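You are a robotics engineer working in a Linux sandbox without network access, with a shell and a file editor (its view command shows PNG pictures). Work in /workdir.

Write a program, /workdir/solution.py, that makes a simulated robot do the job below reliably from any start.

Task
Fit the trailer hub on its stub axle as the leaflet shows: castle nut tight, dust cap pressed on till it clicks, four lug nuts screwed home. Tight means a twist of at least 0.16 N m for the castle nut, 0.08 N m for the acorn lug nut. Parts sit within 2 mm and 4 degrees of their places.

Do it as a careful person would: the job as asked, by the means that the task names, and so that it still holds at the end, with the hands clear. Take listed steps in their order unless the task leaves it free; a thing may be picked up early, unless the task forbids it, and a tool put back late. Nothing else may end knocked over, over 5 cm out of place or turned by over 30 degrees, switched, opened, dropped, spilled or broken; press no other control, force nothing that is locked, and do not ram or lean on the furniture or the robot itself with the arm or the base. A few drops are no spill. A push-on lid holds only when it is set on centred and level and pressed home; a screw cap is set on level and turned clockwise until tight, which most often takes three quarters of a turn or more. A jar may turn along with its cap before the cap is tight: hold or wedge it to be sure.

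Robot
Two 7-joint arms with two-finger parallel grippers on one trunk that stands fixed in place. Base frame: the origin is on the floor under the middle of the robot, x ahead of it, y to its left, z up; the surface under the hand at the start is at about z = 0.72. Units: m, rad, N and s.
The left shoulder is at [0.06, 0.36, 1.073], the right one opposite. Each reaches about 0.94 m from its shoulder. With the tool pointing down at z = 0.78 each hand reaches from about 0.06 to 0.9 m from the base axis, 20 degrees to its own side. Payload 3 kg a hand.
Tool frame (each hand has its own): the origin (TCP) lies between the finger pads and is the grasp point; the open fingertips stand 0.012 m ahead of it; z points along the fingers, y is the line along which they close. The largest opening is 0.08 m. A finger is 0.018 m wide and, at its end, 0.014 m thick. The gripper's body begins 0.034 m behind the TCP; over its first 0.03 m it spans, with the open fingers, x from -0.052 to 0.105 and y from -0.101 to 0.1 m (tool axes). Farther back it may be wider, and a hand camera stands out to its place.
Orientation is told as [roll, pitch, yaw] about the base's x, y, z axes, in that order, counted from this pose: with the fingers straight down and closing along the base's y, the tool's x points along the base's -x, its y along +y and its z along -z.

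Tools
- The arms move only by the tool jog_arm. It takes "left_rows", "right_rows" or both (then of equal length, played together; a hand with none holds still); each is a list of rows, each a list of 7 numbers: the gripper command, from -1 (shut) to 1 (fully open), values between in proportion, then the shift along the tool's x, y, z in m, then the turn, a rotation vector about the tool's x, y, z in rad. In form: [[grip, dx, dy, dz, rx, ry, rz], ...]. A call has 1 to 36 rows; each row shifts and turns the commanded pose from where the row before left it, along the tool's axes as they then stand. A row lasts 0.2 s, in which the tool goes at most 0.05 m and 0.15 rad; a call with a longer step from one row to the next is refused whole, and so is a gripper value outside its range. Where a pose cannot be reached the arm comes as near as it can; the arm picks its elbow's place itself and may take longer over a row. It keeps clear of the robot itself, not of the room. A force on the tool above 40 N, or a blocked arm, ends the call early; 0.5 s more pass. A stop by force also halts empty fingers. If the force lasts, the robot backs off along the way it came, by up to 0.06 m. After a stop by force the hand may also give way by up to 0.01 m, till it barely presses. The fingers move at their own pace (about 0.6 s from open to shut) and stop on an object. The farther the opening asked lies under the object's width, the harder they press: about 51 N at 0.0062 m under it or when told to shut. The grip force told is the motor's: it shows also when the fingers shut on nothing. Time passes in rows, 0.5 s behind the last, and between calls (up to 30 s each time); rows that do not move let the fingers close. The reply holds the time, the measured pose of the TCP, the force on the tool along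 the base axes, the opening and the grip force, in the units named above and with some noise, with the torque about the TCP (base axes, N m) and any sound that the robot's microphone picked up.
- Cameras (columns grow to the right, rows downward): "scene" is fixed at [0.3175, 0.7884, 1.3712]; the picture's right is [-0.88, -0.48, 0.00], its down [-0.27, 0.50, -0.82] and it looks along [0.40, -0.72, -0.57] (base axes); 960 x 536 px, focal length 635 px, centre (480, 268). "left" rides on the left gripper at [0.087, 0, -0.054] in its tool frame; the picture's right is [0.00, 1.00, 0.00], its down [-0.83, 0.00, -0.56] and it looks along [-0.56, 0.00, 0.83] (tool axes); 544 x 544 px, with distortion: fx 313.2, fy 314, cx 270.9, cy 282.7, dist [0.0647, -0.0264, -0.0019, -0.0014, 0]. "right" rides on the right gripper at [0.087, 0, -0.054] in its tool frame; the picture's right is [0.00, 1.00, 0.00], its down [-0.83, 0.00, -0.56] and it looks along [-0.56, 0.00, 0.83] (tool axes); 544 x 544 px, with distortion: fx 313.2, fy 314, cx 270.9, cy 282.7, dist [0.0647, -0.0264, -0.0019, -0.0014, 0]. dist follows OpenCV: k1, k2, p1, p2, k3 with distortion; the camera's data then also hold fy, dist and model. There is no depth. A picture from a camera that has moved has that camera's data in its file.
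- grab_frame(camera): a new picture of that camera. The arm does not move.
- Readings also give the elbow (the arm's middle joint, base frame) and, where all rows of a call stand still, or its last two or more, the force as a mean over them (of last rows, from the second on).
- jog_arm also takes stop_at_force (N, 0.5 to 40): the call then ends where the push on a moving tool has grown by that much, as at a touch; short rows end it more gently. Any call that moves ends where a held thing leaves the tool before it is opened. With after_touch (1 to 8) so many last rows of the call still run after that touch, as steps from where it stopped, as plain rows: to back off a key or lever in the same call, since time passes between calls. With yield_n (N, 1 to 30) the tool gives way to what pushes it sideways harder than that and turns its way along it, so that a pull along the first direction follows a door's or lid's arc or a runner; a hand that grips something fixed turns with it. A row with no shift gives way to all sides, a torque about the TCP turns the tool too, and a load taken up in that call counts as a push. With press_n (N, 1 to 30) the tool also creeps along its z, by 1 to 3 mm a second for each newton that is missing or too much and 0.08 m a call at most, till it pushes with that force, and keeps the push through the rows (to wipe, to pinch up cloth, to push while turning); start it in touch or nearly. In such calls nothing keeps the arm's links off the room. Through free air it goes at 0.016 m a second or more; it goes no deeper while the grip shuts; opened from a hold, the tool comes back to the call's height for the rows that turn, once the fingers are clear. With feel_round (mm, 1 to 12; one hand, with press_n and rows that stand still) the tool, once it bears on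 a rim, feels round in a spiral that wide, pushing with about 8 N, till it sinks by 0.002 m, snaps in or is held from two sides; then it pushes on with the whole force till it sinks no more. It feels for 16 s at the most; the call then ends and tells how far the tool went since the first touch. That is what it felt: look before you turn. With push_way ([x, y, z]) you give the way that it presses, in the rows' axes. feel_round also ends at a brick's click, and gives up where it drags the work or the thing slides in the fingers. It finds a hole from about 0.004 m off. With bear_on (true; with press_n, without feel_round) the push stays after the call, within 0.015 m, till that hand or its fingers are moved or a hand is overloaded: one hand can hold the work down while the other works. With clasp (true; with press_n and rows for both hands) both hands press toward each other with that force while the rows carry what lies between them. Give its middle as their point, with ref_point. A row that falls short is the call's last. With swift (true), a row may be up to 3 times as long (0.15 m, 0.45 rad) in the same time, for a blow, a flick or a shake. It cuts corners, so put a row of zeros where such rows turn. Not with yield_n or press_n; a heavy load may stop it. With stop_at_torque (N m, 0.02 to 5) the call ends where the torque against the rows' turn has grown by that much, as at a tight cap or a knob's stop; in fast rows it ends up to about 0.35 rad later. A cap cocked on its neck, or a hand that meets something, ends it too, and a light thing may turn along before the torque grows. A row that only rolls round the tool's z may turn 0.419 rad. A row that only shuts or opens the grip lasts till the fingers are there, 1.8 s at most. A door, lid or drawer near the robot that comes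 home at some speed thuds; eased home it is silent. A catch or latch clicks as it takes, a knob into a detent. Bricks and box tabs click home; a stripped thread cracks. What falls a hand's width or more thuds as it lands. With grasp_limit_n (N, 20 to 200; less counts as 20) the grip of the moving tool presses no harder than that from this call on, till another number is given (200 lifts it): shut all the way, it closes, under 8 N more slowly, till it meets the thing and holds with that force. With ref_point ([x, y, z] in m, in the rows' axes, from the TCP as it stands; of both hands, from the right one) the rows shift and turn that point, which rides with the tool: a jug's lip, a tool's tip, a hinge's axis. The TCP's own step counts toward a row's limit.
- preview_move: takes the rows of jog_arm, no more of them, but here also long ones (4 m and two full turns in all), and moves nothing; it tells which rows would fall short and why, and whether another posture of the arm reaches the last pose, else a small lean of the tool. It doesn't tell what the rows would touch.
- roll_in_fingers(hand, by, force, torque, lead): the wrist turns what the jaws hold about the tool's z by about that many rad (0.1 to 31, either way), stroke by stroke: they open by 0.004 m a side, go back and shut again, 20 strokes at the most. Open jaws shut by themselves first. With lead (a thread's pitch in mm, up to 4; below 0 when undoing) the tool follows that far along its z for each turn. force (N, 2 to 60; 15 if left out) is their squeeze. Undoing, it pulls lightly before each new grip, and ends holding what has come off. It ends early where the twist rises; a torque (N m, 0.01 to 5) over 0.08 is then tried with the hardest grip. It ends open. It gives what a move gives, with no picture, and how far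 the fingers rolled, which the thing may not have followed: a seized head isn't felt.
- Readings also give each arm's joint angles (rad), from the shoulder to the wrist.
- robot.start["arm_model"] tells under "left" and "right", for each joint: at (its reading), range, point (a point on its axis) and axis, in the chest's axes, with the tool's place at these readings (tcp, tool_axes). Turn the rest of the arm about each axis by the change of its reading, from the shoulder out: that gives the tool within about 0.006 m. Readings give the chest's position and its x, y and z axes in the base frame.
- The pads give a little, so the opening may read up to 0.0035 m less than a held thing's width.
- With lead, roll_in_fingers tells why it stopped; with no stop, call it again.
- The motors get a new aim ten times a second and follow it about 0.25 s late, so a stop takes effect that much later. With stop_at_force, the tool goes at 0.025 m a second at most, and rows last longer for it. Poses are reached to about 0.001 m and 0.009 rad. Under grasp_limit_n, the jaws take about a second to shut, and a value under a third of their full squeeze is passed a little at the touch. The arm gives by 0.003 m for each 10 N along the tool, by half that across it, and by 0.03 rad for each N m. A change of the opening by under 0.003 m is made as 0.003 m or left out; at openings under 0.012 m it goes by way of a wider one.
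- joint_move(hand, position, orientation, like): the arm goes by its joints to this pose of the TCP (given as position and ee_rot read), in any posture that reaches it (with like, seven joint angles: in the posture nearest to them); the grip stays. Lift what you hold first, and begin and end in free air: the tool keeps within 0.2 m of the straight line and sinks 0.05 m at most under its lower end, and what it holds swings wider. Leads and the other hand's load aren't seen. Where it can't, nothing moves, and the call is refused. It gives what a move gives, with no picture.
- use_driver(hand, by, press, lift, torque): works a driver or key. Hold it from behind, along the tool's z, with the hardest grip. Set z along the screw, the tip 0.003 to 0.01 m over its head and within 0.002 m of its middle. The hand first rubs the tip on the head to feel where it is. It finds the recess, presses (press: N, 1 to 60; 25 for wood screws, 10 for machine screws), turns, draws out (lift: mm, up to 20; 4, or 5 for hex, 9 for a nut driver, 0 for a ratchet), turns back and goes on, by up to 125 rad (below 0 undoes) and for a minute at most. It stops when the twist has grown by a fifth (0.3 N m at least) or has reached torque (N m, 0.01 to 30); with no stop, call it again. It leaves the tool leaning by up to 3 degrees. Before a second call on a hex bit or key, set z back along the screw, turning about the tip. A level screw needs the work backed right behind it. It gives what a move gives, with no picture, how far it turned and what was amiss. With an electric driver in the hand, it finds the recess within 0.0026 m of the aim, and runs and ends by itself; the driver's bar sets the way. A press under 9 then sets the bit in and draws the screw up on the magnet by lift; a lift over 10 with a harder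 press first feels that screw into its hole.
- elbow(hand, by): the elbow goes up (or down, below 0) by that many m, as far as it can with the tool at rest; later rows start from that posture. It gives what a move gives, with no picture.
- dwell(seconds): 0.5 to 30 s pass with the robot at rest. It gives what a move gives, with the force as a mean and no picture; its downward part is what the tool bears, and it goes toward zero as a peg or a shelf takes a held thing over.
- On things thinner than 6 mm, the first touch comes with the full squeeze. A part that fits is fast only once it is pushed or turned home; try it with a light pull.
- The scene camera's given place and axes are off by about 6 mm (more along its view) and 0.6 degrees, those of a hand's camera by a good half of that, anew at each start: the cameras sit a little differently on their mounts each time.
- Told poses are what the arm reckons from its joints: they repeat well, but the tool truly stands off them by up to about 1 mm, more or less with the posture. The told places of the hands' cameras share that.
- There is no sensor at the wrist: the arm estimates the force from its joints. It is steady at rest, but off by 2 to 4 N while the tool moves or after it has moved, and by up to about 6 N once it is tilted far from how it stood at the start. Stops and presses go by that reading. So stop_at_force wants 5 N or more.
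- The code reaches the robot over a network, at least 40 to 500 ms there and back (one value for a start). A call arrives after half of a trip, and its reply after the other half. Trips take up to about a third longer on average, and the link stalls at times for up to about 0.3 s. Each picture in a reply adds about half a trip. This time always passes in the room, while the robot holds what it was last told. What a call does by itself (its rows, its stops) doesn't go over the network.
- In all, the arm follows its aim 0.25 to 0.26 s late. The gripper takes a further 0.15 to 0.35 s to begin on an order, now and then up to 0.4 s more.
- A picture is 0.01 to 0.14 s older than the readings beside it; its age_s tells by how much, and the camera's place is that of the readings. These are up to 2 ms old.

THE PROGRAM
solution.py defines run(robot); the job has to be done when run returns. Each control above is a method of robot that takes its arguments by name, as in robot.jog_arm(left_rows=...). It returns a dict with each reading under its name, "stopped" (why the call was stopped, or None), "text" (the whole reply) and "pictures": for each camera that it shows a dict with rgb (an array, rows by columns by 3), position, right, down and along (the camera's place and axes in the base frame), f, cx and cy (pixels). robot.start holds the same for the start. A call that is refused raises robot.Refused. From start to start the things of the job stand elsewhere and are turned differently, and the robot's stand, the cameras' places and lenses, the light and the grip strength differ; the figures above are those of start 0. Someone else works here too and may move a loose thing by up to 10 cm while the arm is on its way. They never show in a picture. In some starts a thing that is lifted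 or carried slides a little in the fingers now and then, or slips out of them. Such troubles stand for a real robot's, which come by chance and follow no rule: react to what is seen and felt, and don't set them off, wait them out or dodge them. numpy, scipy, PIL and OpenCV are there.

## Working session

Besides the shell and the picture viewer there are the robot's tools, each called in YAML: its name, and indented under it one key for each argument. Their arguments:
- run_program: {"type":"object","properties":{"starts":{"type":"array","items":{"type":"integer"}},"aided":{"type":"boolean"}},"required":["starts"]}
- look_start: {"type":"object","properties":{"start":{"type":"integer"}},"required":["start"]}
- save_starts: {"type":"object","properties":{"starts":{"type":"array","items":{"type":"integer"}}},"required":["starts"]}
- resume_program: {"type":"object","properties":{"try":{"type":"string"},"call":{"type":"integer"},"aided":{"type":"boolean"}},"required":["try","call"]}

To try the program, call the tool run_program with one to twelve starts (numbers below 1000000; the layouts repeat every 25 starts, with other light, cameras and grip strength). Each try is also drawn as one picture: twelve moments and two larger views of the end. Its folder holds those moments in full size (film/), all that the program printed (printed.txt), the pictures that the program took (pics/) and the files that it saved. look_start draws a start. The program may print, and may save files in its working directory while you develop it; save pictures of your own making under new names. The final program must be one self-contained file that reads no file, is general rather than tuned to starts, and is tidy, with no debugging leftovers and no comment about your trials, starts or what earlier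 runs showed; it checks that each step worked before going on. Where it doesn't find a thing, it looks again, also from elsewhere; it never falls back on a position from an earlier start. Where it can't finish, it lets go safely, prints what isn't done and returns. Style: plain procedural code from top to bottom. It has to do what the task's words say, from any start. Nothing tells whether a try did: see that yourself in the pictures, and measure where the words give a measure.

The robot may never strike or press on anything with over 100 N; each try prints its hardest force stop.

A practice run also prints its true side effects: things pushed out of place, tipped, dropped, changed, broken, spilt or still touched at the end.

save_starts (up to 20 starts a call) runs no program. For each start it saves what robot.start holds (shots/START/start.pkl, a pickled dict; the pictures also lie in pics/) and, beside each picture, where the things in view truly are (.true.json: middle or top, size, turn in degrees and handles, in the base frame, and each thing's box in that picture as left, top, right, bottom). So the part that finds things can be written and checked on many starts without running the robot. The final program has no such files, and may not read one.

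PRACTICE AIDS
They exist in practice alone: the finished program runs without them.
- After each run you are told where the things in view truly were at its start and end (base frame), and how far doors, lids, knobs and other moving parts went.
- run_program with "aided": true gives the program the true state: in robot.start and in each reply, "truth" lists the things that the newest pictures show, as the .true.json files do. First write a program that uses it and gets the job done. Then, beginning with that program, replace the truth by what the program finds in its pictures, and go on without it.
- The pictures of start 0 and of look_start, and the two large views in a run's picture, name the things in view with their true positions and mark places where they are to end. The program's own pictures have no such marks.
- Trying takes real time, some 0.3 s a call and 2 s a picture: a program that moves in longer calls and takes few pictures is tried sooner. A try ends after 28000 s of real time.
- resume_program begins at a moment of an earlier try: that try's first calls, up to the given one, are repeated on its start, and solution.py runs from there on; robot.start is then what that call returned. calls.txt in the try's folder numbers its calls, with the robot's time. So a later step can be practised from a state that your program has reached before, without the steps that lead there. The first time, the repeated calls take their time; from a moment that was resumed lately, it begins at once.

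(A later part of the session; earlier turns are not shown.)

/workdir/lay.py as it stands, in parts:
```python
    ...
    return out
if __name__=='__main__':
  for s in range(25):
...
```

View /workdir/v/leaf.png

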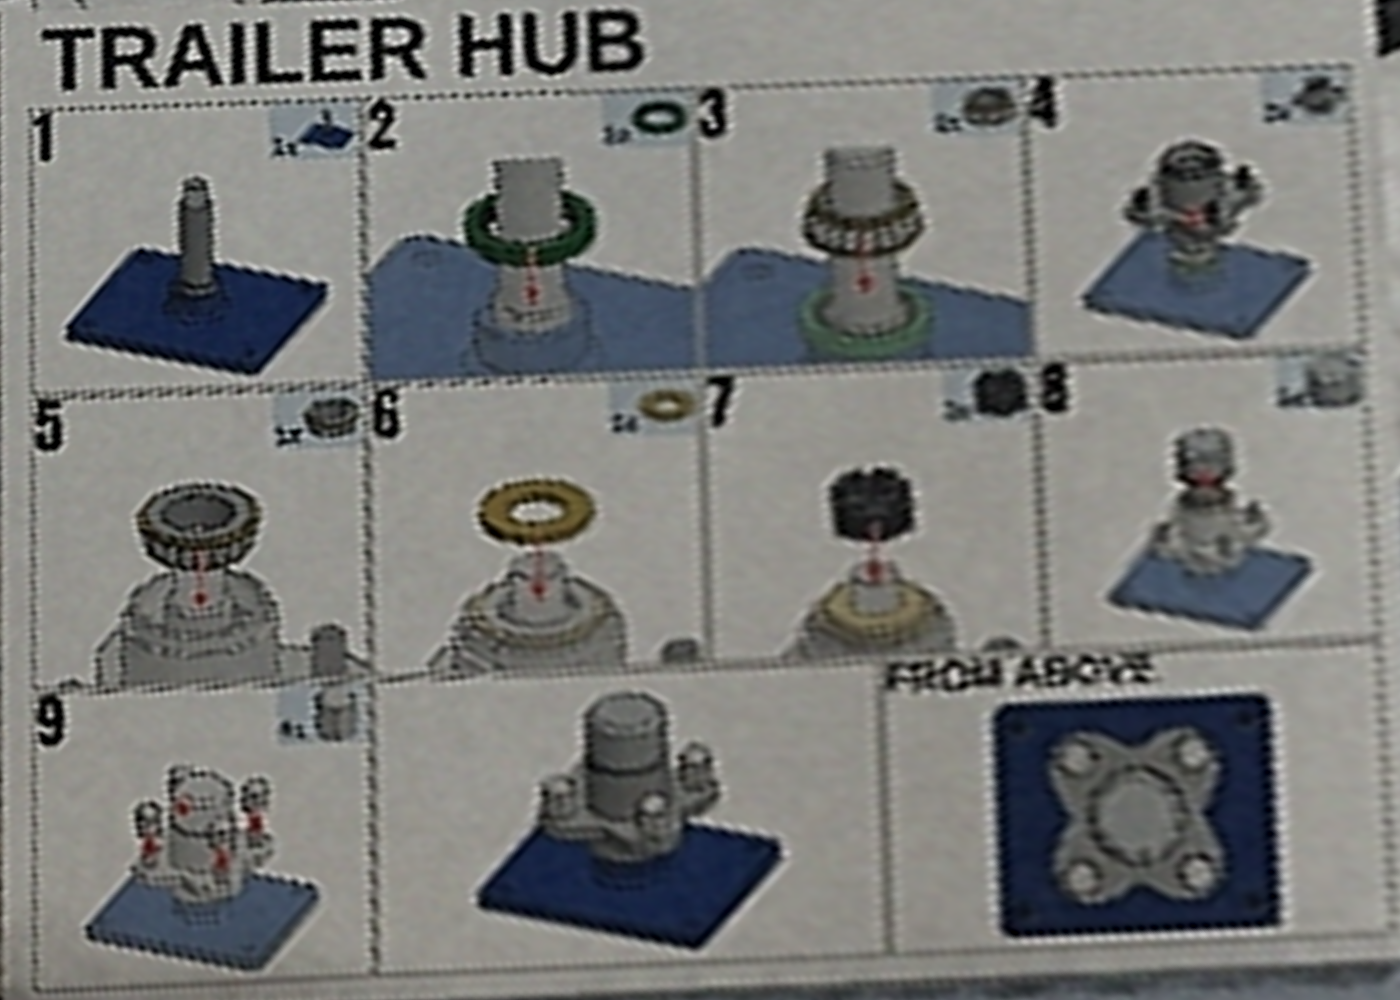

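```bash
cd /workdir; cat > base.py <<'E'
import numpy as np, time, pickle, os, sys
from scipy.spatial.transform import Rotation as Rot
R0=np.diag([-1.,1,-1])
def rot(rpy): return Rot.from_euler('xyz',rpy).as_matrix()@R0
def pose(r,h): return np.array(r[h+'_position']),rot(r[h+'_ee_rot'])
def rows_to(p,R,p1,R1,g,step=0.04,ang=0.12):
    rv=Rot.from_matrix(R.T@R1).as_rotvec()
    n=max(1,int(np.ceil(max(np.linalg.norm(p1-p)/step,np.linalg.norm(rv)/ang))))
    out=[]
    for i in range(n):
        Ri=R@Rot.from_rotvec(rv*i/n).as_matrix()
        out.append([g]+list(Ri.T@(p1-p)/n)+list(rv/n))
    return [[float(v) for v in r] for r in out]
E
cat > solution.py <<'E'
import os,sys
def run(robot):
    print(os.getcwd(), os.listdir('.'), sys.argv, __file__ if '__file__' in globals() else None, os.path.exists('/workdir/base.py'), os.cpu_count())
    print([a for a in dir(robot) if not a.startswith('_')])
    sys.path.insert(0,'/workdir')
    from base import np,time,rot,pose,rows_to
    r=robot.start
    def go(h,p1,rpy,g=1):
        nonlocal r
        p,R=pose(r,h)
        rows=rows_to(p,R,np.array(p1),rot(rpy),g)
        t=time.time()
        r=robot.jog_arm(**{h+'_rows':rows})
        print('go',h,p1,rpy,len(rows),'%.2f'%(time.time()-t),r[h+'_position'],r[h+'_ee_rot'],r['stopped'],r['clock'],list(r['pictures']) if 'pictures' in r else None)
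    def snap(h):
        t=time.time()
        q=robot.grab_frame(camera=h)
        print('snap %.2f'%(time.time()-t),q.keys())
        return q
    go('left',[0.66,0.42,0.84],[0,0,0]); print(r['text']); print(snap('left')['text'])
    go('left',[0.66,0.375,0.79],[0,0,0]); snap('left')
    go('left',[0.66,0.415,0.77],[0,0,0]); snap('left')
    go('left',[0.70,0.43,0.86],[0,0,0]); snap('left')
    go('left',[0.78,0.43,0.85],[0,0,0]); snap('left')
    go('left',[0.74,0.17,0.93],[0,0,0]); snap('left')
    go('left',[0.765,0.17,0.885],[0,0,0]); snap('left')
    go('left',[0.68,0.17,0.90],[0,0,0])
    go('left',[0.68,0.17,0.83],[0,-0.5,0]); snap('left')
    go('left',[0.66,0.18,0.775],[0,0,0]); snap('left')
    go('left',[0.645,0.076,0.775],[0,0,0]); snap('left')
    go('left',[0.645,0.076,0.95],[0,0,0])
    go('left',[0.82,0.17,0.97],[0,-0.2,0]); snap('left')
    go('left',[0.5,0.35,1.05],[0,0,0])
    go('right',[0.66,-0.035,0.78],[0,0,0]); snap('right')
    go('right',[0.75,-0.12,0.79],[0,0,0]); snap('right')
    go('right',[0.81,-0.14,0.80],[0,0,0]); snap('right')
    go('right',[0.88,-0.14,0.80],[0,0,0]); print(r['text'])
    print(robot.preview_move(right_rows=[[1,-0.05,0,0,0,0,0]])['text'])
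E
```

```text
(no output)
```

run_program:
  starts: [0]

```text
start 0: the program ran to its end; ended at 45 s after 33 calls; force stops 0; side effects: none; picture: runs/003_start0/film.png
truly, at the start (base frame, m): grease seal middle [0.66, 0.335, 0.743], turned -90.0 degrees; taper bearing middle [0.66, 0.415, 0.747], turned -90.0 degrees; taper bearing middle [0.66, 0.005, 0.747], turned -90.0 degrees; alloy trailer hub middle [0.767, 0.431, 0.77], turned 88.0 degrees; spindle washer middle [0.66, -0.075, 0.741], turned -90.0 degrees; castle nut middle [0.754, -0.161, 0.739], turned -112.0 degrees; dust cap middle [0.833, -0.142, 0.75], turned 135.0 degrees; acorn lug nut middle [0.874, 0.171, 0.742], turned 5.0 degrees; acorn lug nut middle [0.746, -0.083, 0.742], turned -153.0 degrees; acorn lug nut middle [0.661, 0.181, 0.742], turned -85.0 degrees; acorn lug nut middle [0.643, 0.076, 0.742], turned 53.0 degrees; stub axle middle [0.765, 0.17, 0.795], turned -90.0 degrees; trailer hub board middle [0.755, 0.17, 0.734], turned -90.0 degrees
truly, at the end (base frame, m): grease seal middle [0.66, 0.335, 0.743], turned -90.0 degrees; taper bearing middle [0.66, 0.415, 0.747], turned -90.0 degrees; taper bearing middle [0.66, 0.005, 0.747], turned -90.0 degrees; alloy trailer hub middle [0.767, 0.431, 0.77], turned 88.0 degrees; spindle washer middle [0.66, -0.075, 0.741], turned -90.0 degrees; castle nut middle [0.754, -0.161, 0.739], turned -112.0 degrees; dust cap middle [0.833, -0.142, 0.75], turned 135.0 degrees; acorn lug nut middle [0.874, 0.171, 0.742], turned 5.0 degrees; acorn lug nut middle [0.746, -0.083, 0.742], turned -153.0 degrees; acorn lug nut middle [0.661, 0.181, 0.742], turned -85.0 degrees; acorn lug nut middle [0.643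, 0.076, 0.742], turned 53.0 degrees; stub axle middle [0.765, 0.17, 0.795], turned -90.0 degrees; trailer hub board middle [0.755, 0.17, 0.734], turned -90.0 degrees; trailer hub leaflet middle [1.079, 0.149, 0.853], turned -81.0 degrees
.83] [0, -0.5, 0] 5 1.06 [0.6801, 0.1702, 0.8301] [0.005, -0.497, -0.002] None 21.1 []
snap 0.80 dict_keys(['stopped', 'text', 'taken', 'pictures'])
go left [0.66, 0.18, 0.775] [0, 0, 0] 5 1.14 [0.6586, 0.1791, 0.775] [-0.005, -0.002, -0.004] None 23.7 []
snap 0.79 dict_keys(['stopped', 'text', 'taken', 'pictures'])
go left [0.645, 0.076, 0.775] [0, 0, 0] 3 0.95 [0.646, 0.0766, 0.7737] [0.005, 0.002, 0.009] None 26.0 []
snap 0.72 dict_keys(['stopped', 'text', 'taken', 'pictures'])
go left [0.645, 0.076, 0.95] [0, 0, 0] 5 1.13 [0.6452, 0.0765, 0.95] [0.002, 0.002, -0.002] None 28.7 []
go left [0.82, 0.17, 0.97] [0, -0.2, 0] 5 0.96 [0.8204, 0.1691, 0.9711] [-0.006, -0.201, -0.002] None 30.7 []
snap 0.77 dict_keys(['stopped', 'text', 'taken', 'pictures'])
go left [0.5, 0.35, 1.05] [0, 0, 0] 10 1.64 [0.4998, 0.3491, 1.0492] [0.004, -0.004, -0.002] None 34.4 []
go right [0.66, -0.035, 0.78] [0, 0, 0] 9 1.45 [0.66, -0.0339, 0.781] [-0.002, 0.0, 0.0] None 37.1 []
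snap 0.87 dict_keys(['stopped', 'text', 'taken', 'pictures'])
go right [0.75, -0.12, 0.79] [0, 0, 0] 4 1.17 [0.7492, -0.121, 0.7889] [0.002, 0.001, 0.002] None 39.6 []
snap 0.74 dict_keys(['stopped', 'text', 'taken', 'pictures'])
go right [0.81, -0.14, 0.8] [0, 0, 0] 2 0.79 [0.8106, -0.14, 0.8007] [0.0, 0.001, 0.0] None 41.7 []
snap 0.69 dict_keys(['stopped', 'text', 'taken', 'pictures'])
go right [0.88, -0.14, 0.8] [0, 0, 0] 2 0.96 [0.8339, -0.1404, 0.8004] [0.0, -0.002, 0.002] None 43.9 []
clock: 43.9
left_position: [0.4994, 0.3497, 1.0498]
left_ee_rot: [0.005, -0.002, -0.002]
left_force: [-0.1, -0.2, -1.2]
left_ft_torque: [0.28, -0.08, -0.1]
left_width: 0.0799
left_grip_force: 0.1
left_joint angles: [0.031, -0.3, -0.005, 2.454, -0.009, 0.986, 0.028]
left_elbow: [0.045, 0.3609, 1.3991]
right_position: [0.8339, -0.1404, 0.8004]
right_ee_rot: [0.0, -0.002, 0.002]
right_force: [1.5, -0.3, 1.0]
right_ft_torque: [0.04, 0.12, 0.05]
right_width: 0.0799
right_grip_force: 0.0
right_joint angles: [0.258, 1.405, 0.066, 0.473, -0.07, 1.265, 0.288]
right_elbow: [0.373, -0.2717, 1.0439]
right hand out of reach, approached as far as the arm can: row 1 (row 1: the arm is stretched; short by 0.011 m and 0.0 rad)
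right joints allow a turn about the tool's z of: [1.745, -4.014]
chest position: [-0.0001, -0.0, 1.073]
chest axes: [[1.0, 0.0, 0.0], [0.0, 1.0, 0.0], [0.0, 0.0, 1.0]]
right hand would fall short: row 1 (row 1: the arm is stretched; short by 0.05 m and 0.0 rad; no clear posture reaches the last pose from here)
```

```bash
cd /workdir; ls runs/003_start0 runs/003_start0/pics runs/003_start0/film; head -c 3000 runs/003_start0/printed.txt; head -5 runs/003_start0/calls.txt | cut -c1-300
cat > mont.py <<'E'
import cv2,sys,numpy as np
def mont(ims,out,cols=3,labels=None):
    h=max(i.shape[0] for i in ims); w=max(i.shape[1] for i in ims)
    rows=(len(ims)+cols-1)//cols
    M=np.zeros((rows*h,cols*w,3),np.uint8)
    for k,i in enumerate(ims):
        y,x=(k//cols)*h,(k%cols)*w
        M[y:y+i.shape[0],x:x+i.shape[1]]=i if i.ndim==3 else i[...,None]
        if labels: cv2.putText(M,str(labels[k]),(x+4,y+14),0,0.45,(0,255,255),1)
    cv2.imwrite(out,M)
if __name__=='__main__':
    out,cols=sys.argv[1],int(sys.argv[2])
    mont([cv2.imread(f) for f in sys.argv[3:]],out,cols,[f.split('/')[-1] for f in sys.argv[3:]])
E
python3 mont.py v/a.png 3 $(ls runs/003_start0/pics/*.png | grep -v 000_ | head -9)
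```

```text
runs/003_start0:
calls.txt
film
film.png
pics
printed.txt
solution.py

runs/003_start0/film:
00_0s.png
01_5s.png
02_5s.png
03_11s.png
04_17s.png
05_24s.png
06_24s.png
07_31s.png
08_37s.png
09_42s.png
10_42s.png
11_45s.png

runs/003_start0/pics:
000_left.json
000_left.png
000_right.json
000_right.png
000_scene.json
000_scene.png
002_left.json
002_left.png
004_left.json
004_left.png
007_left.json
007_left.png
009_left.json
009_left.png
012_left.json
012_left.png
014_left.json
014_left.png
017_left.json
017_left.png
020_left.json
020_left.png
023_left.json
023_left.png
025_left.json
025_left.png
029_left.json
029_left.png
033_right.json
033_right.png
035_right.json
035_right.png
037_right.json
037_right.png
['Refused', 'start']
go left [0.66, 0.42, 0.84] [0, 0, 0] 9 1.47 [0.6601, 0.4196, 0.8398] [-0.002, 0.002, 0.0] None 2.8 []
clock: 2.8
left_position: [0.6601, 0.4196, 0.8398]
left_ee_rot: [-0.002, 0.002, 0.0]
left_force: [-0.9, -2.0, 0.9]
left_ft_torque: [0.15, -0.1, 0.07]
left_width: 0.0799
left_grip_force: 0.2
left_joint angles: [-0.075, 0.503, -0.024, 2.016, 0.023, 0.627, -0.115]
left_elbow: [0.284, 0.3789, 1.3101]
right_position: [0.646, -0.1661, 1.1052]
right_ee_rot: [0.0, -0.002, 0.0]
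right_force: [-1.0, -2.4, 0.8]
right_ft_torque: [0.24, -0.12, 0.01]
right_width: 0.0799
right_grip_force: 0.0
right_joint angles: [0.229, 0.19, 0.099, 1.735, -0.021, 1.216, 0.332]
right_elbow: [0.1951, -0.32, 1.368]
left joints allow a turn about the tool's z of: [4.189, -2.793]
chest position: [-0.0003, -0.0002, 1.073]
chest axes: [[1.0, 0.0, 0.0002], [0.0, 1.0, 0.0002], [-0.0002, -0.0002, 1.0]]
snap 0.72 dict_keys(['stopped', 'text', 'taken', 'pictures'])
taken
go left [0.66, 0.375, 0.79] [0, 0, 0] 2 0.84 [0.6604, 0.375, 0.79] [0.002, 0.0, 0.0] None 4.8 []
snap 0.66 dict_keys(['stopped', 'text', 'taken', 'pictures'])
go left [0.66, 0.415, 0.77] [0, 0, 0] 2 0.94 [0.6609, 0.4149, 0.7699] [-0.002, 0.0, -0.002] None 6.9 []
snap 0.65 dict_keys(['stopped', 'text', 'taken', 'pictures'])
go left [0.7, 0.43, 0.86] [0, 0, 0] 3 0.97 [0.6991, 0.4293, 0.8608] [0.0, 0.002, 0.0] None 9.2 []
snap 0.65 dict_keys(['stopped', 'text', 'taken', 'pictures'])
go left [0.78, 0.43, 0.85] [0, 0, 0] 3 0.95 [0.7797, 0.4297, 0.85] [0.003, -0.002, 0.0] None 11.5 []
snap 0.79 dict_keys(['stopped', 'text', 'taken', 'pictures'])
go left [0.74, 0.17, 0.93] [0, 0, 0] 7 1.41 [0.7402, 0.1714, 0.9302] [0.004, 0.0, 0.004] None 14.6 []
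snap 0.68 dict_keys(['stopped', 'text', 'taken', 'pictures'])
go left [0.765, 0.17, 0.885] [0, 0, 0] 2 0.88 [0.7654, 0.1682, 0.8847] [-0.007, 0.0, -0.007] None 16.8 []
snap 0.80 dict_keys(['stopped', 'text', 'taken', 'pictures'])
go left [0.68, 0.17, 0.9] [0, 0, 0] 3 0.94 [0.6801, 0.1698, 0.9] [0.0, -0.004, 0.004] None 19.1 []
go left [0.68, 0.17, 0.83] [0, -0.5, 0] 5 1.06 [0.6801, 0.1702, 0.8301] [0.005, -0.497, -0.002] None 21.1 []
snap 0.80 dict_keys(['stopped', 'text', 'taken', 'pictures'])
go left [0.66, 0.18, 0.775] [0, 0, 0] 5 1.14 [0.6586, 0.1791, 0.775] [-0.005, -0.002, -0.004] None 23.7 []
snap 0.79 dict_keys(['stopped', 'text', 'taken', 'pictures'])
go left [0.645, 0.076, 0.775] [0, 0, 0] 3 0.95 [0.646, 0.0766, 0.7737] [0.005, 0.002, 0.009] None 26.0 []
snap 0.72 dict_keys(['stopped', 'text', 'taken', 'pictures'])
go left [0.645, 0.076, 0.95] [0, 0, 0] 5 1.13 [0.6452, 0.0765, 0.95] [0.002, 0.002, -0.002] None 28.7 []
go left [0.82, 0.17, 0.97] [0, -0.2, 0] 5 0.96 [0.8204, 0.1691, 0.9711] [-0.006, -0.201, -0.002] None 30.7 []
snap 0.77 dict_keys(['stopped', 'text', 'taken', 'pictures'])
go left [0.5, 0.35, 1.05] [0, 0, 0] 10 1.64 [0.4998,1 2.8 s jog_arm
2 3.2 s grab_frame
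3 4.8 s jog_arm
4 5.3 s grab_frame
5 6.9 s jog_arm
```

View /workdir/v/a.png

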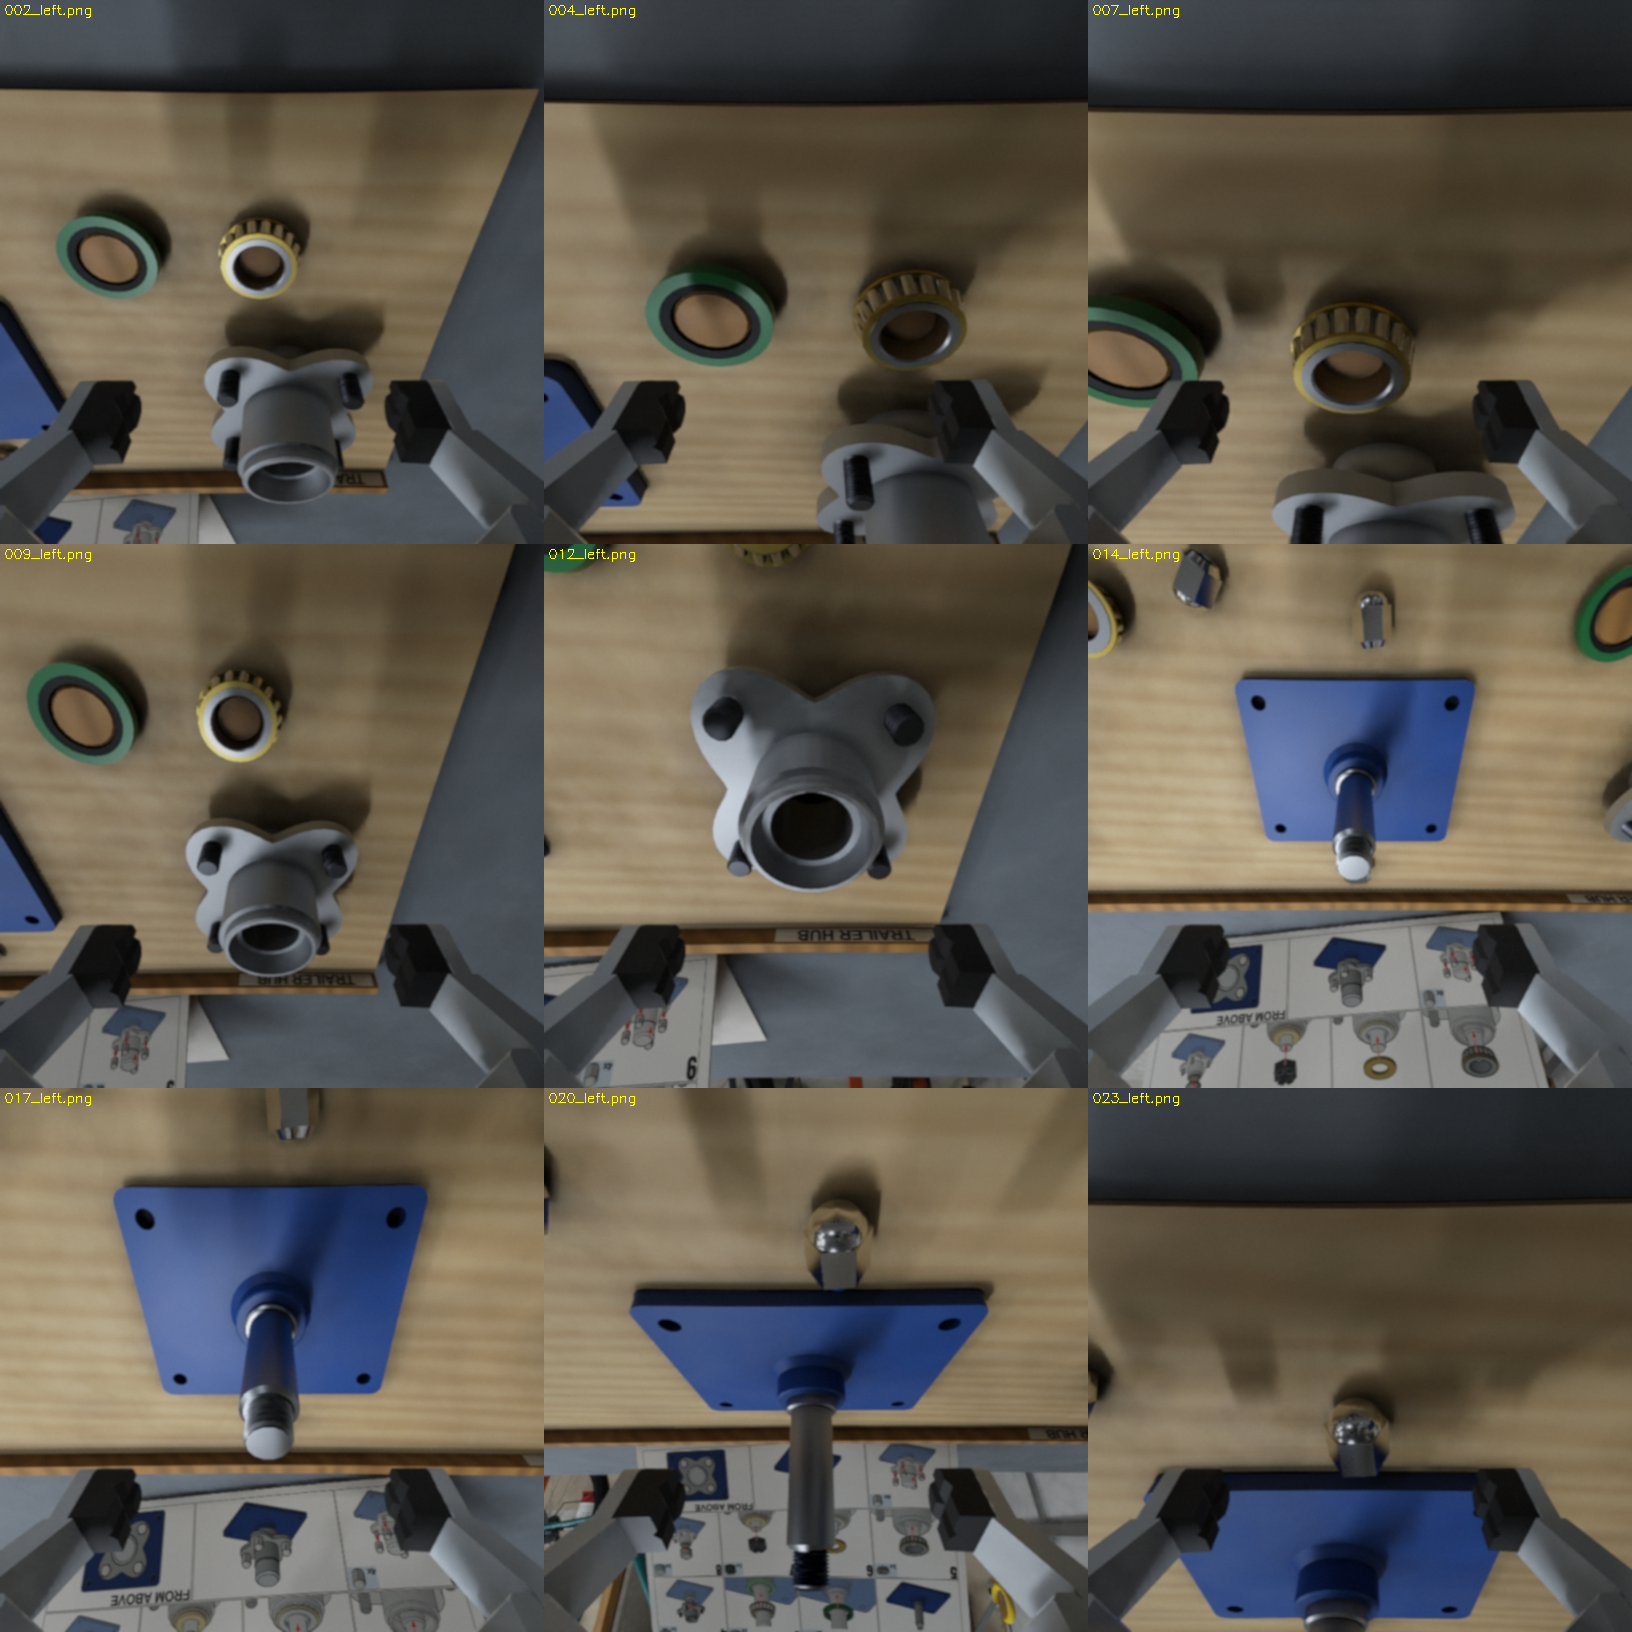

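```bash
cd /workdir; python3 mont.py v/a.png 3 $(ls runs/003_start0/pics/*.png | grep -v 000_ | tail -5)
```

```text
(no output)
```

View /workdir/v/a.png

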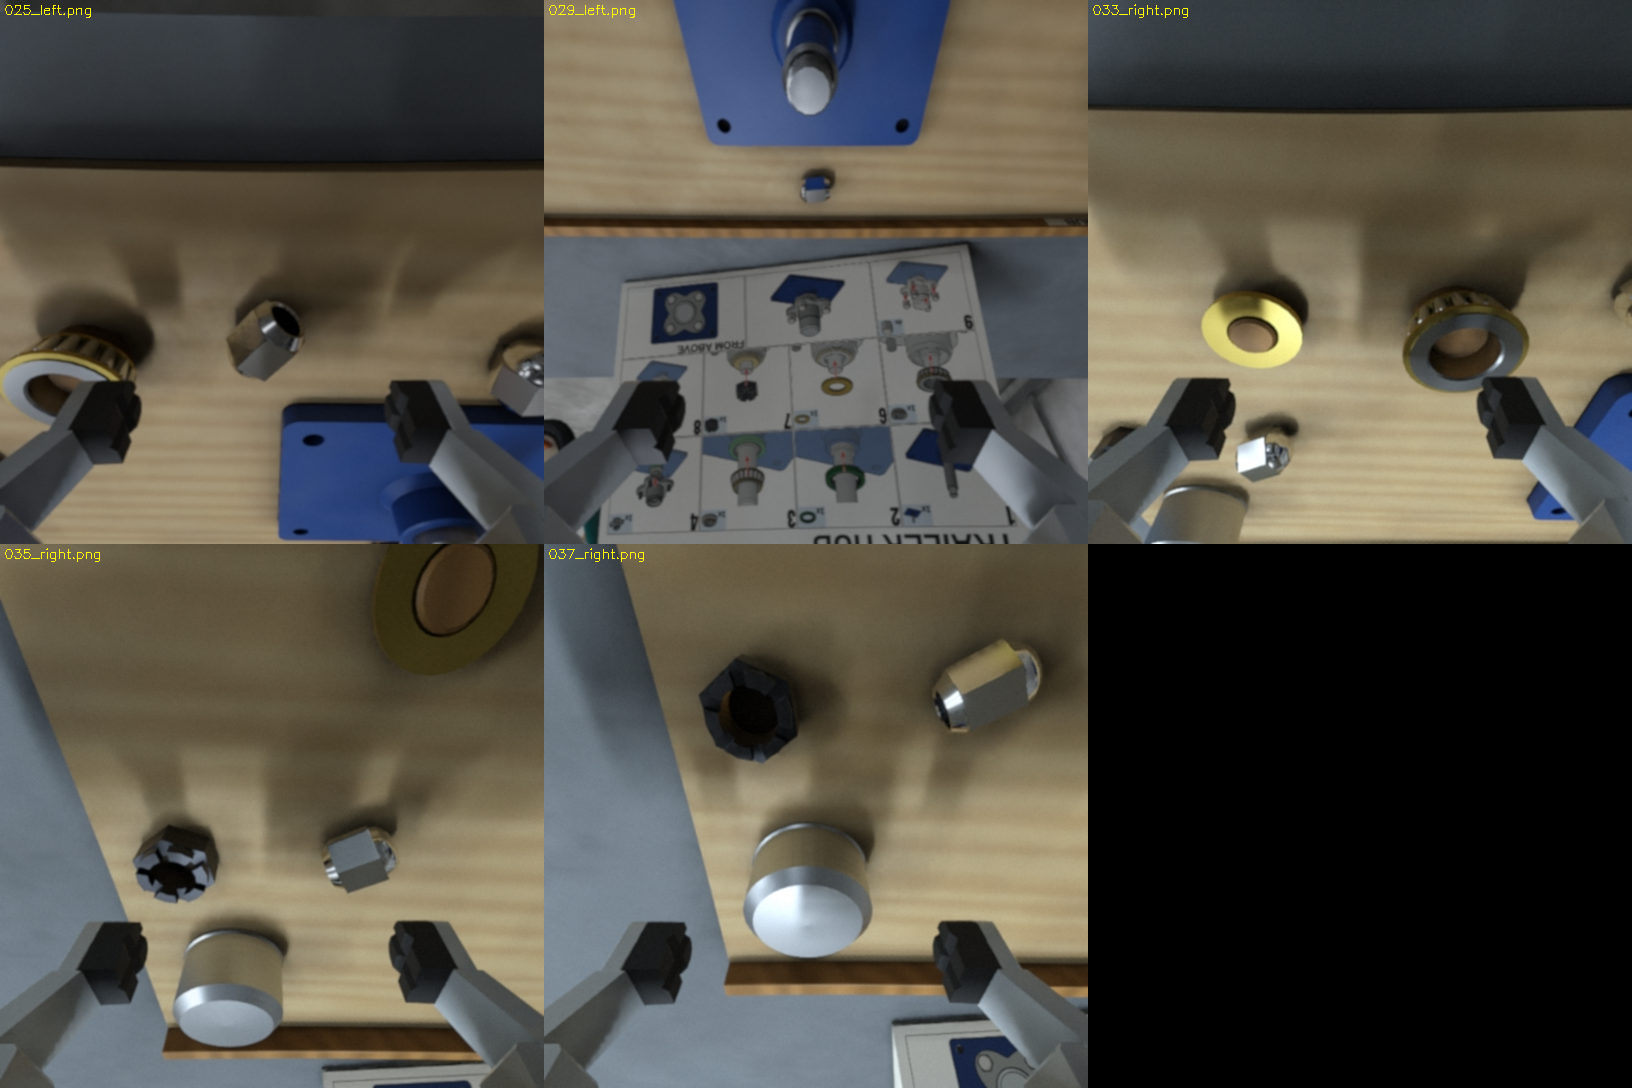

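```bash
cd /workdir; cat > base.py <<'E'
import numpy as np, time, pickle, os, sys
from scipy.spatial.transform import Rotation as Rot
np.set_printoptions(precision=4,suppress=True,linewidth=200)
R0=np.diag([-1.,1,-1])
def rot(rpy): return Rot.from_euler('xyz',rpy).as_matrix()@R0
def pose(r,h): return np.array(r[h+'_position']),rot(r[h+'_ee_rot'])
def rows_to(p,R,p1,R1,g,step=0.04,ang=0.12):
    rv=Rot.from_matrix(R.T@R1).as_rotvec()
    n=max(1,int(np.ceil(max(np.linalg.norm(p1-p)/step,np.linalg.norm(rv)/ang))))
    out=[]
    for i in range(n):
        Ri=R@Rot.from_rotvec(rv*i/n).as_matrix()
        out.append([g]+list(Ri.T@(p1-p)/n)+list(rv/n))
    return [[float(v) for v in r] for r in out]
class X:
    def __init__(s,robot):
        s.robot=robot; s.r=robot.start; s.g={'left':1,'right':1}; s.verbose=True
    def pose(s,h): return pose(s.r,h)
    def note(s,h,tag):
        r=s.r
        if s.verbose: print(tag,h[0],r[h+'_position'],r[h+'_ee_rot'],'F',r[h+'_force'],'T',r[h+'_ft_torque'],'w',r[h+'_width'],r[h+'_grip_force'],r['stopped'] or '',r['clock'],s.extra())
    def extra(s):
        return [l for l in s.r['text'].split('\n') if not l.startswith(('left_','right_','clock','chest','left joints allow','right joints allow'))] or ''
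    def jog(s,h,rows,tag='jog',**k):
        for i in range(0,len(rows),36):
            s.r=s.robot.jog_arm(**{h+'_rows':rows[i:i+36]},**k)
            if s.r['stopped']: break
        s.note(h,tag); return s.r
    def go(s,h,p1,R=None,g=None,step=0.04,ang=0.12,tag='go',**k):
        p,Rn=s.pose(h)
        if R is None: R=Rn
        R=np.array(R,float)
        if R.ndim==1: R=rot(R)
        if g is not None: s.g[h]=g
        return s.jog(h,rows_to(p,Rn,np.array(p1,float),R,s.g[h],step,ang),tag,**k)
    def grip(s,h,g,**k):
        s.g[h]=g
        return s.jog(h,[[g,0,0,0,0,0,0]],'grip',**k)
    def snap(s,h):
        return s.robot.grab_frame(camera=h)
E
cat > solution.py <<'E'
import sys
sys.path.insert(0,'/workdir')
from base import *
def run(robot):
    x=X(robot); h='left'
    x.go(h,[0.68,0.17,0.90],[0,0,0])
    for i in range(3): x.jog(h,[[1,0,0,0,0,0,0]],'zero')
    for i in range(5): x.jog(h,[[1,0.0002,0,0,0,0,0]],'tiny')
    for i in range(3): x.jog(h,[[1,0,0,0,0.002,0,0]],'tinyrot')
    for i in range(3): x.go(h,[0.68,0.17,0.90],[0,0,0])
    x.verbose=False
    # top of the axle against the underside of the body
    for yaw in (0,):
      for dx in (-0.06,-0.045,-0.035,-0.025,0.0,0.025,0.035,0.045):
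        p=np.array([0.765+dx,0.17+0.075,0.87]); x.go(h,p,[0,0,yaw])
        x.go(h,p-[0,0,0.03],[0,0,yaw])
        x.go(h,p-[0,0,0.10],[0,0,yaw],stop_at_force=5,step=0.004)
        print('under',dx,x.r['left_position'],x.r['stopped'],x.r['left_force'])
        q=x.pose(h)[0]; x.go(h,[q[0],q[1],0.87],[0,0,yaw])
    for z in (0.815,0.80,0.785,0.77,0.755):
      for dy in (0.0,0.06):
        x.go(h,[0.67,0.17+dy,0.87],[0,0,0])
        x.go(h,[0.67,0.17+dy,z+(0.0 if dy or z>0.76 else 0.005)],[0,0,0]) if z>0.76 or not dy else None
        if z<0.76 and dy: continue
        z0=x.pose(h)[0][2]
        if z0<0.77 and not dy: pass
        x.go(h,[0.76,0.17+dy,z0],[0,0,0],stop_at_force=5,step=0.004)
        print('side',z,dy,x.r['left_position'],x.r['stopped'],x.r['left_force'])
        q=x.pose(h)[0]; x.go(h,[q[0]-0.01,q[1],q[2]],[0,0,0]); x.go(h,[q[0]-0.01,q[1],0.87],[0,0,0])
    x.go(h,[0.66,0.17,0.92],[0,0,0]); x.snap('scene')
E
sed -i 's/for z in (0.815,0.80,0.785,0.77,0.755):/for z in (0.815,0.80,0.785,0.77):/' solution.py
```

```text
(no output)
```

run_program:
  starts: [0]

```text
start 0: the program ran to its end; ended at 163 s after 89 calls; force stops 0; side effects: none; picture: runs/004_start0/film.png
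truly, at the start (base frame, m): grease seal middle [0.66, 0.335, 0.743], turned -90.0 degrees; taper bearing middle [0.66, 0.415, 0.747], turned -90.0 degrees; taper bearing middle [0.66, 0.005, 0.747], turned -90.0 degrees; alloy trailer hub middle [0.767, 0.431, 0.77], turned 88.0 degrees; spindle washer middle [0.66, -0.075, 0.741], turned -90.0 degrees; castle nut middle [0.754, -0.161, 0.739], turned -112.0 degrees; dust cap middle [0.833, -0.142, 0.75], turned 135.0 degrees; acorn lug nut middle [0.874, 0.171, 0.742], turned 5.0 degrees; acorn lug nut middle [0.746, -0.083, 0.742], turned -153.0 degrees; acorn lug nut middle [0.661, 0.181, 0.742], turned -85.0 degrees; acorn lug nut middle [0.643, 0.076, 0.742], turned 53.0 degrees; stub axle middle [0.765, 0.17, 0.795], turned -90.0 degrees; trailer hub board middle [0.755, 0.17, 0.734], turned -90.0 degrees
truly, at the end (base frame, m): grease seal middle [0.66, 0.335, 0.743], turned -90.0 degrees; taper bearing middle [0.66, 0.415, 0.747], turned -90.0 degrees; taper bearing middle [0.66, 0.005, 0.747], turned -90.0 degrees; alloy trailer hub middle [0.767, 0.431, 0.77], turned 88.0 degrees; spindle washer middle [0.66, -0.075, 0.741], turned -90.0 degrees; castle nut middle [0.754, -0.161, 0.739], turned -112.0 degrees; dust cap middle [0.833, -0.142, 0.75], turned 135.0 degrees; acorn lug nut middle [0.874, 0.171, 0.742], turned 5.0 degrees; acorn lug nut middle [0.746, -0.083, 0.742], turned -153.0 degrees; acorn lug nut middle [0.661, 0.181, 0.742], turned -85.0 degrees; acorn lug nut middle [0.643, 0.076, 0.742], turned 53.0 degrees; stub axle middle [0.765, 0.17, 0.795], turned -90.0 degrees; trailer hub board middle [0.755, 0.17, 0.734], turned -90.0 degrees; trailer hub leaflet middle [1.079, 0.149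, 0.853], turned -81.0 degrees
0.8221] stopped in row 7 (left hand): the force on the tool changed by as much as was asked; the commanded pose now lies on the row's line, as far along as the tool got [-1.1, -1.3, -0.3]
under 0.0 [0.7657, 0.2449, 0.8238] stopped in row 6 (left hand): the force on the tool changed by as much as was asked; the commanded pose now lies on the row's line, as far along as the tool got [-1.6, 0.1, -0.7]
under 0.025 [0.7907, 0.2459, 0.8189] stopped in row 8 (left hand): the force on the tool changed by as much as was asked; the commanded pose now lies on the row's line, as far along as the tool got [2.0, -1.2, -1.9]
under 0.035 [0.7996, 0.2447, 0.7695] None [-0.9, -1.2, 0.4]
under 0.045 [0.8108, 0.2452, 0.7699] None [-2.0, -2.7, 1.3]
side 0.815 0.0 [0.7374, 0.1695, 0.8157] stopped in row 19 (left hand): the force on the tool changed by as much as was asked; the commanded pose now lies on the row's line, as far along as the tool got [-2.3, -1.0, 0.2]
side 0.815 0.06 [0.7381, 0.2296, 0.8153] stopped in row 20 (left hand): the force on the tool changed by as much as was asked; the commanded pose now lies on the row's line, as far along as the tool got [-0.8, -1.1, -0.5]
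side 0.8 0.0 [0.7038, 0.17, 0.8005] stopped in row 11 (left hand): the force on the tool changed by as much as was asked; the commanded pose now lies on the row's line, as far along as the tool got [-2.4, -1.3, -0.9]
side 0.8 0.06 [0.7347, 0.2301, 0.7996] stopped in row 18 (left hand): the force on the tool changed by as much as was asked; the commanded pose now lies on the row's line, as far along as the tool got [-2.1, -1.1, -0.5]
side 0.785 0.0 [0.7004, 0.1694, 0.7853] stopped in row 10 (left hand): the force on the tool changed by as much as was asked; the commanded pose now lies on the row's line, as far along as the tool got [-1.8, -1.0, -0.4]
side 0.785 0.06 [0.7347, 0.2311, 0.7844] stopped in row 18 (left hand): the force on the tool changed by as much as was asked; the commanded pose now lies on the row's line, as far along as the tool got [-2.0, -1.5, -0.7]
side 0.77 0.0 [0.7004, 0.1699, 0.7711] stopped in row 10 (left hand): the force on the tool changed by as much as was asked; the commanded pose now lies on the row's line, as far along as the tool got [-3.5, -1.0, -1.3]
side 0.77 0.06 [0.7348, 0.2302, 0.771] stopped in row 18 (left hand): the force on the tool changed by as much as was asked; the commanded pose now lies on the row's line, as far along as the tool got [-2.5, -0.8, -0.4]
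```

```bash
cd /workdir; cat $(ls -d runs/* | tail -1)/printed.txt | cut -c1-220
```

```text
go l [0.6798, 0.1702, 0.9003] [0.0, 0.0, 0.0] F [-0.4, -0.6, -0.3] T [0.09, -0.18, 0.08] w 0.0799 0.2  2.9 
zero l [0.6799, 0.1695, 0.9002] [0.0, 0.0, 0.0] F [-1.0, -0.2, 0.2] T [-0.09, -0.23, 0.09] w 0.0799 0.0  4.9 
zero l [0.68, 0.1694, 0.9002] [0.0, 0.0, 0.0] F [-1.0, -0.2, 0.3] T [-0.09, -0.24, 0.1] w 0.0799 0.2  6.0 
zero l [0.68, 0.1694, 0.9002] [0.0, 0.0, 0.0] F [-1.0, -0.2, 0.2] T [-0.09, -0.23, 0.1] w 0.0799 0.1  7.2 
tiny l [0.68, 0.1695, 0.9002] [0.0, 0.0, 0.0] F [-0.8, -0.2, 0.2] T [-0.1, -0.22, 0.09] w 0.0799 0.1  8.4 
tiny l [0.68, 0.1695, 0.9002] [0.0, 0.0, 0.0] F [-0.9, -0.2, 0.2] T [-0.08, -0.23, 0.1] w 0.0799 0.1  9.5 
tiny l [0.6794, 0.169, 0.9003] [0.0, 0.0, -0.002] F [-0.4, -0.3, 0.5] T [-0.05, -0.08, 0.14] w 0.0799 0.3  10.7 
tiny l [0.6795, 0.1694, 0.9] [0.0, 0.0, 0.0] F [-0.6, -0.3, 0.5] T [0.05, -0.09, 0.13] w 0.0799 0.1  11.9 
tiny l [0.6795, 0.1694, 0.9] [0.0, 0.0, 0.0] F [-0.5, -0.3, 0.6] T [0.05, -0.08, 0.1] w 0.0799 0.0  13.1 
tinyrot l [0.6795, 0.1694, 0.9] [0.0, 0.0, 0.0] F [-0.6, -0.3, 0.5] T [0.04, -0.11, 0.11] w 0.0799 0.1  14.2 
tinyrot l [0.6795, 0.1694, 0.9] [0.0, 0.0, 0.0] F [-0.5, -0.3, 0.6] T [0.05, -0.1, 0.12] w 0.0799 0.0  15.4 
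tinyrot l [0.6789, 0.1691, 0.9] [0.0, 0.0, 0.0] F [-0.4, -0.3, 0.5] T [0.09, -0.11, 0.07] w 0.0799 0.1  16.6 
go l [0.6798, 0.1698, 0.8996] [0.0, 0.0, 0.0] F [-0.6, -0.5, 0.2] T [0.21, -0.13, 0.04] w 0.0799 0.1  17.7 
go l [0.6798, 0.1698, 0.8997] [0.0, 0.0, 0.0] F [-0.5, -0.4, 0.3] T [0.21, -0.12, 0.05] w 0.0799 0.0  18.9 
go l [0.68, 0.1703, 0.9005] [0.0, 0.0, 0.0] F [-0.6, -1.3, 0.6] T [0.17, -0.13, 0.09] w 0.0799 0.1  20.1 
under -0.06 [0.7048, 0.2448, 0.7695] None [-1.6, -0.8, 0.3]
under -0.045 [0.7203, 0.2446, 0.7696] None [-0.6, -1.4, 0.6]
under -0.035 [0.7306, 0.2449, 0.7698] None [-0.8, -1.2, 0.6]
under -0.025 [0.7406, 0.2449, 0.8221] stopped in row 7 (left hand): the force on the tool changed by as much as was asked; the commanded pose now lies on the row's line, as far along as the tool got [-1.1, -1.3, -0.3]
under 0.0 [0.7657, 0.2449, 0.8238] stopped in row 6 (left hand): the force on the tool changed by as much as was asked; the commanded pose now lies on the row's line, as far along as the tool got [-1.6, 0.1, -0.7]
under 0.025 [0.7907, 0.2459, 0.8189] stopped in row 8 (left hand): the force on the tool changed by as much as was asked; the commanded pose now lies on the row's line, as far along as the tool got [2.0, -1.2, -1.9]
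under 0.035 [0.7996, 0.2447, 0.7695] None [-0.9, -1.2, 0.4]
under 0.045 [0.8108, 0.2452, 0.7699] None [-2.0, -2.7, 1.3]
side 0.815 0.0 [0.7374, 0.1695, 0.8157] stopped in row 19 (left hand): the force on the tool changed by as much as was asked; the commanded pose now lies on the row's line, as far along as the tool got [-2.3, -1.0, 0.2]
side 0.815 0.06 [0.7381, 0.2296, 0.8153] stopped in row 20 (left hand): the force on the tool changed by as much as was asked; the commanded pose now lies on the row's line, as far along as the tool got [-0.8, -1.1, -0.5
side 0.8 0.0 [0.7038, 0.17, 0.8005] stopped in row 11 (left hand): the force on the tool changed by as much as was asked; the commanded pose now lies on the row's line, as far along as the tool got [-2.4, -1.3, -0.9]
side 0.8 0.06 [0.7347, 0.2301, 0.7996] stopped in row 18 (left hand): the force on the tool changed by as much as was asked; the commanded pose now lies on the row's line, as far along as the tool got [-2.1, -1.1, -0.5]
side 0.785 0.0 [0.7004, 0.1694, 0.7853] stopped in row 10 (left hand): the force on the tool changed by as much as was asked; the commanded pose now lies on the row's line, as far along as the tool got [-1.8, -1.0, -0.4]
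side 0.785 0.06 [0.7347, 0.2311, 0.7844] stopped in row 18 (left hand): the force on the tool changed by as much as was asked; the commanded pose now lies on the row's line, as far along as the tool got [-2.0, -1.5, -0.7
side 0.77 0.0 [0.7004, 0.1699, 0.7711] stopped in row 10 (left hand): the force on the tool changed by as much as was asked; the commanded pose now lies on the row's line, as far along as the tool got [-3.5, -1.0, -1.3]
side 0.77 0.06 [0.7348, 0.2302, 0.771] stopped in row 18 (left hand): the force on the tool changed by as much as was asked; the commanded pose now lies on the row's line, as far along as the tool got [-2.5, -0.8, -0.4]
```

```bash
cd /workdir; ls runs/004_start0/film runs/004_start0/pics; python3 -c "
import cv2,glob
from mont import mont
f=sorted(glob.glob('runs/004_start0/film/*.png'))
print(cv2.imread(f[0]).shape)
a=cv2.imread(sorted(glob.glob('runs/004_start0/pics/*scene.png'))[-1])[0:400,300:750]
b=cv2.imread('shots/4/pics/000_scene.png')[0:400,0:450]
c=cv2.imread('shots/5/pics/000_scene.png')[0:400,300:750]
mont([cv2.resize(i,None,fx=1.4,fy=1.4,interpolation=cv2.INTER_CUBIC) for i in (a,b,c)]+[cv2.resize(cv2.imread(f[k]),(630,352)) for k in (3,8,10)],'v/a.png',3)
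"
```

```text
runs/004_start0/film:
00_0s.png
01_12s.png
02_23s.png
03_36s.png
04_51s.png
05_64s.png
06_90s.png
07_102s.png
08_119s.png
09_138s.png
10_157s.png
11_163s.png

runs/004_start0/pics:
000_left.json
000_left.png
000_right.json
000_right.png
000_scene.json
000_scene.png
110_scene.json
110_scene.png
(400, 640, 3)
```

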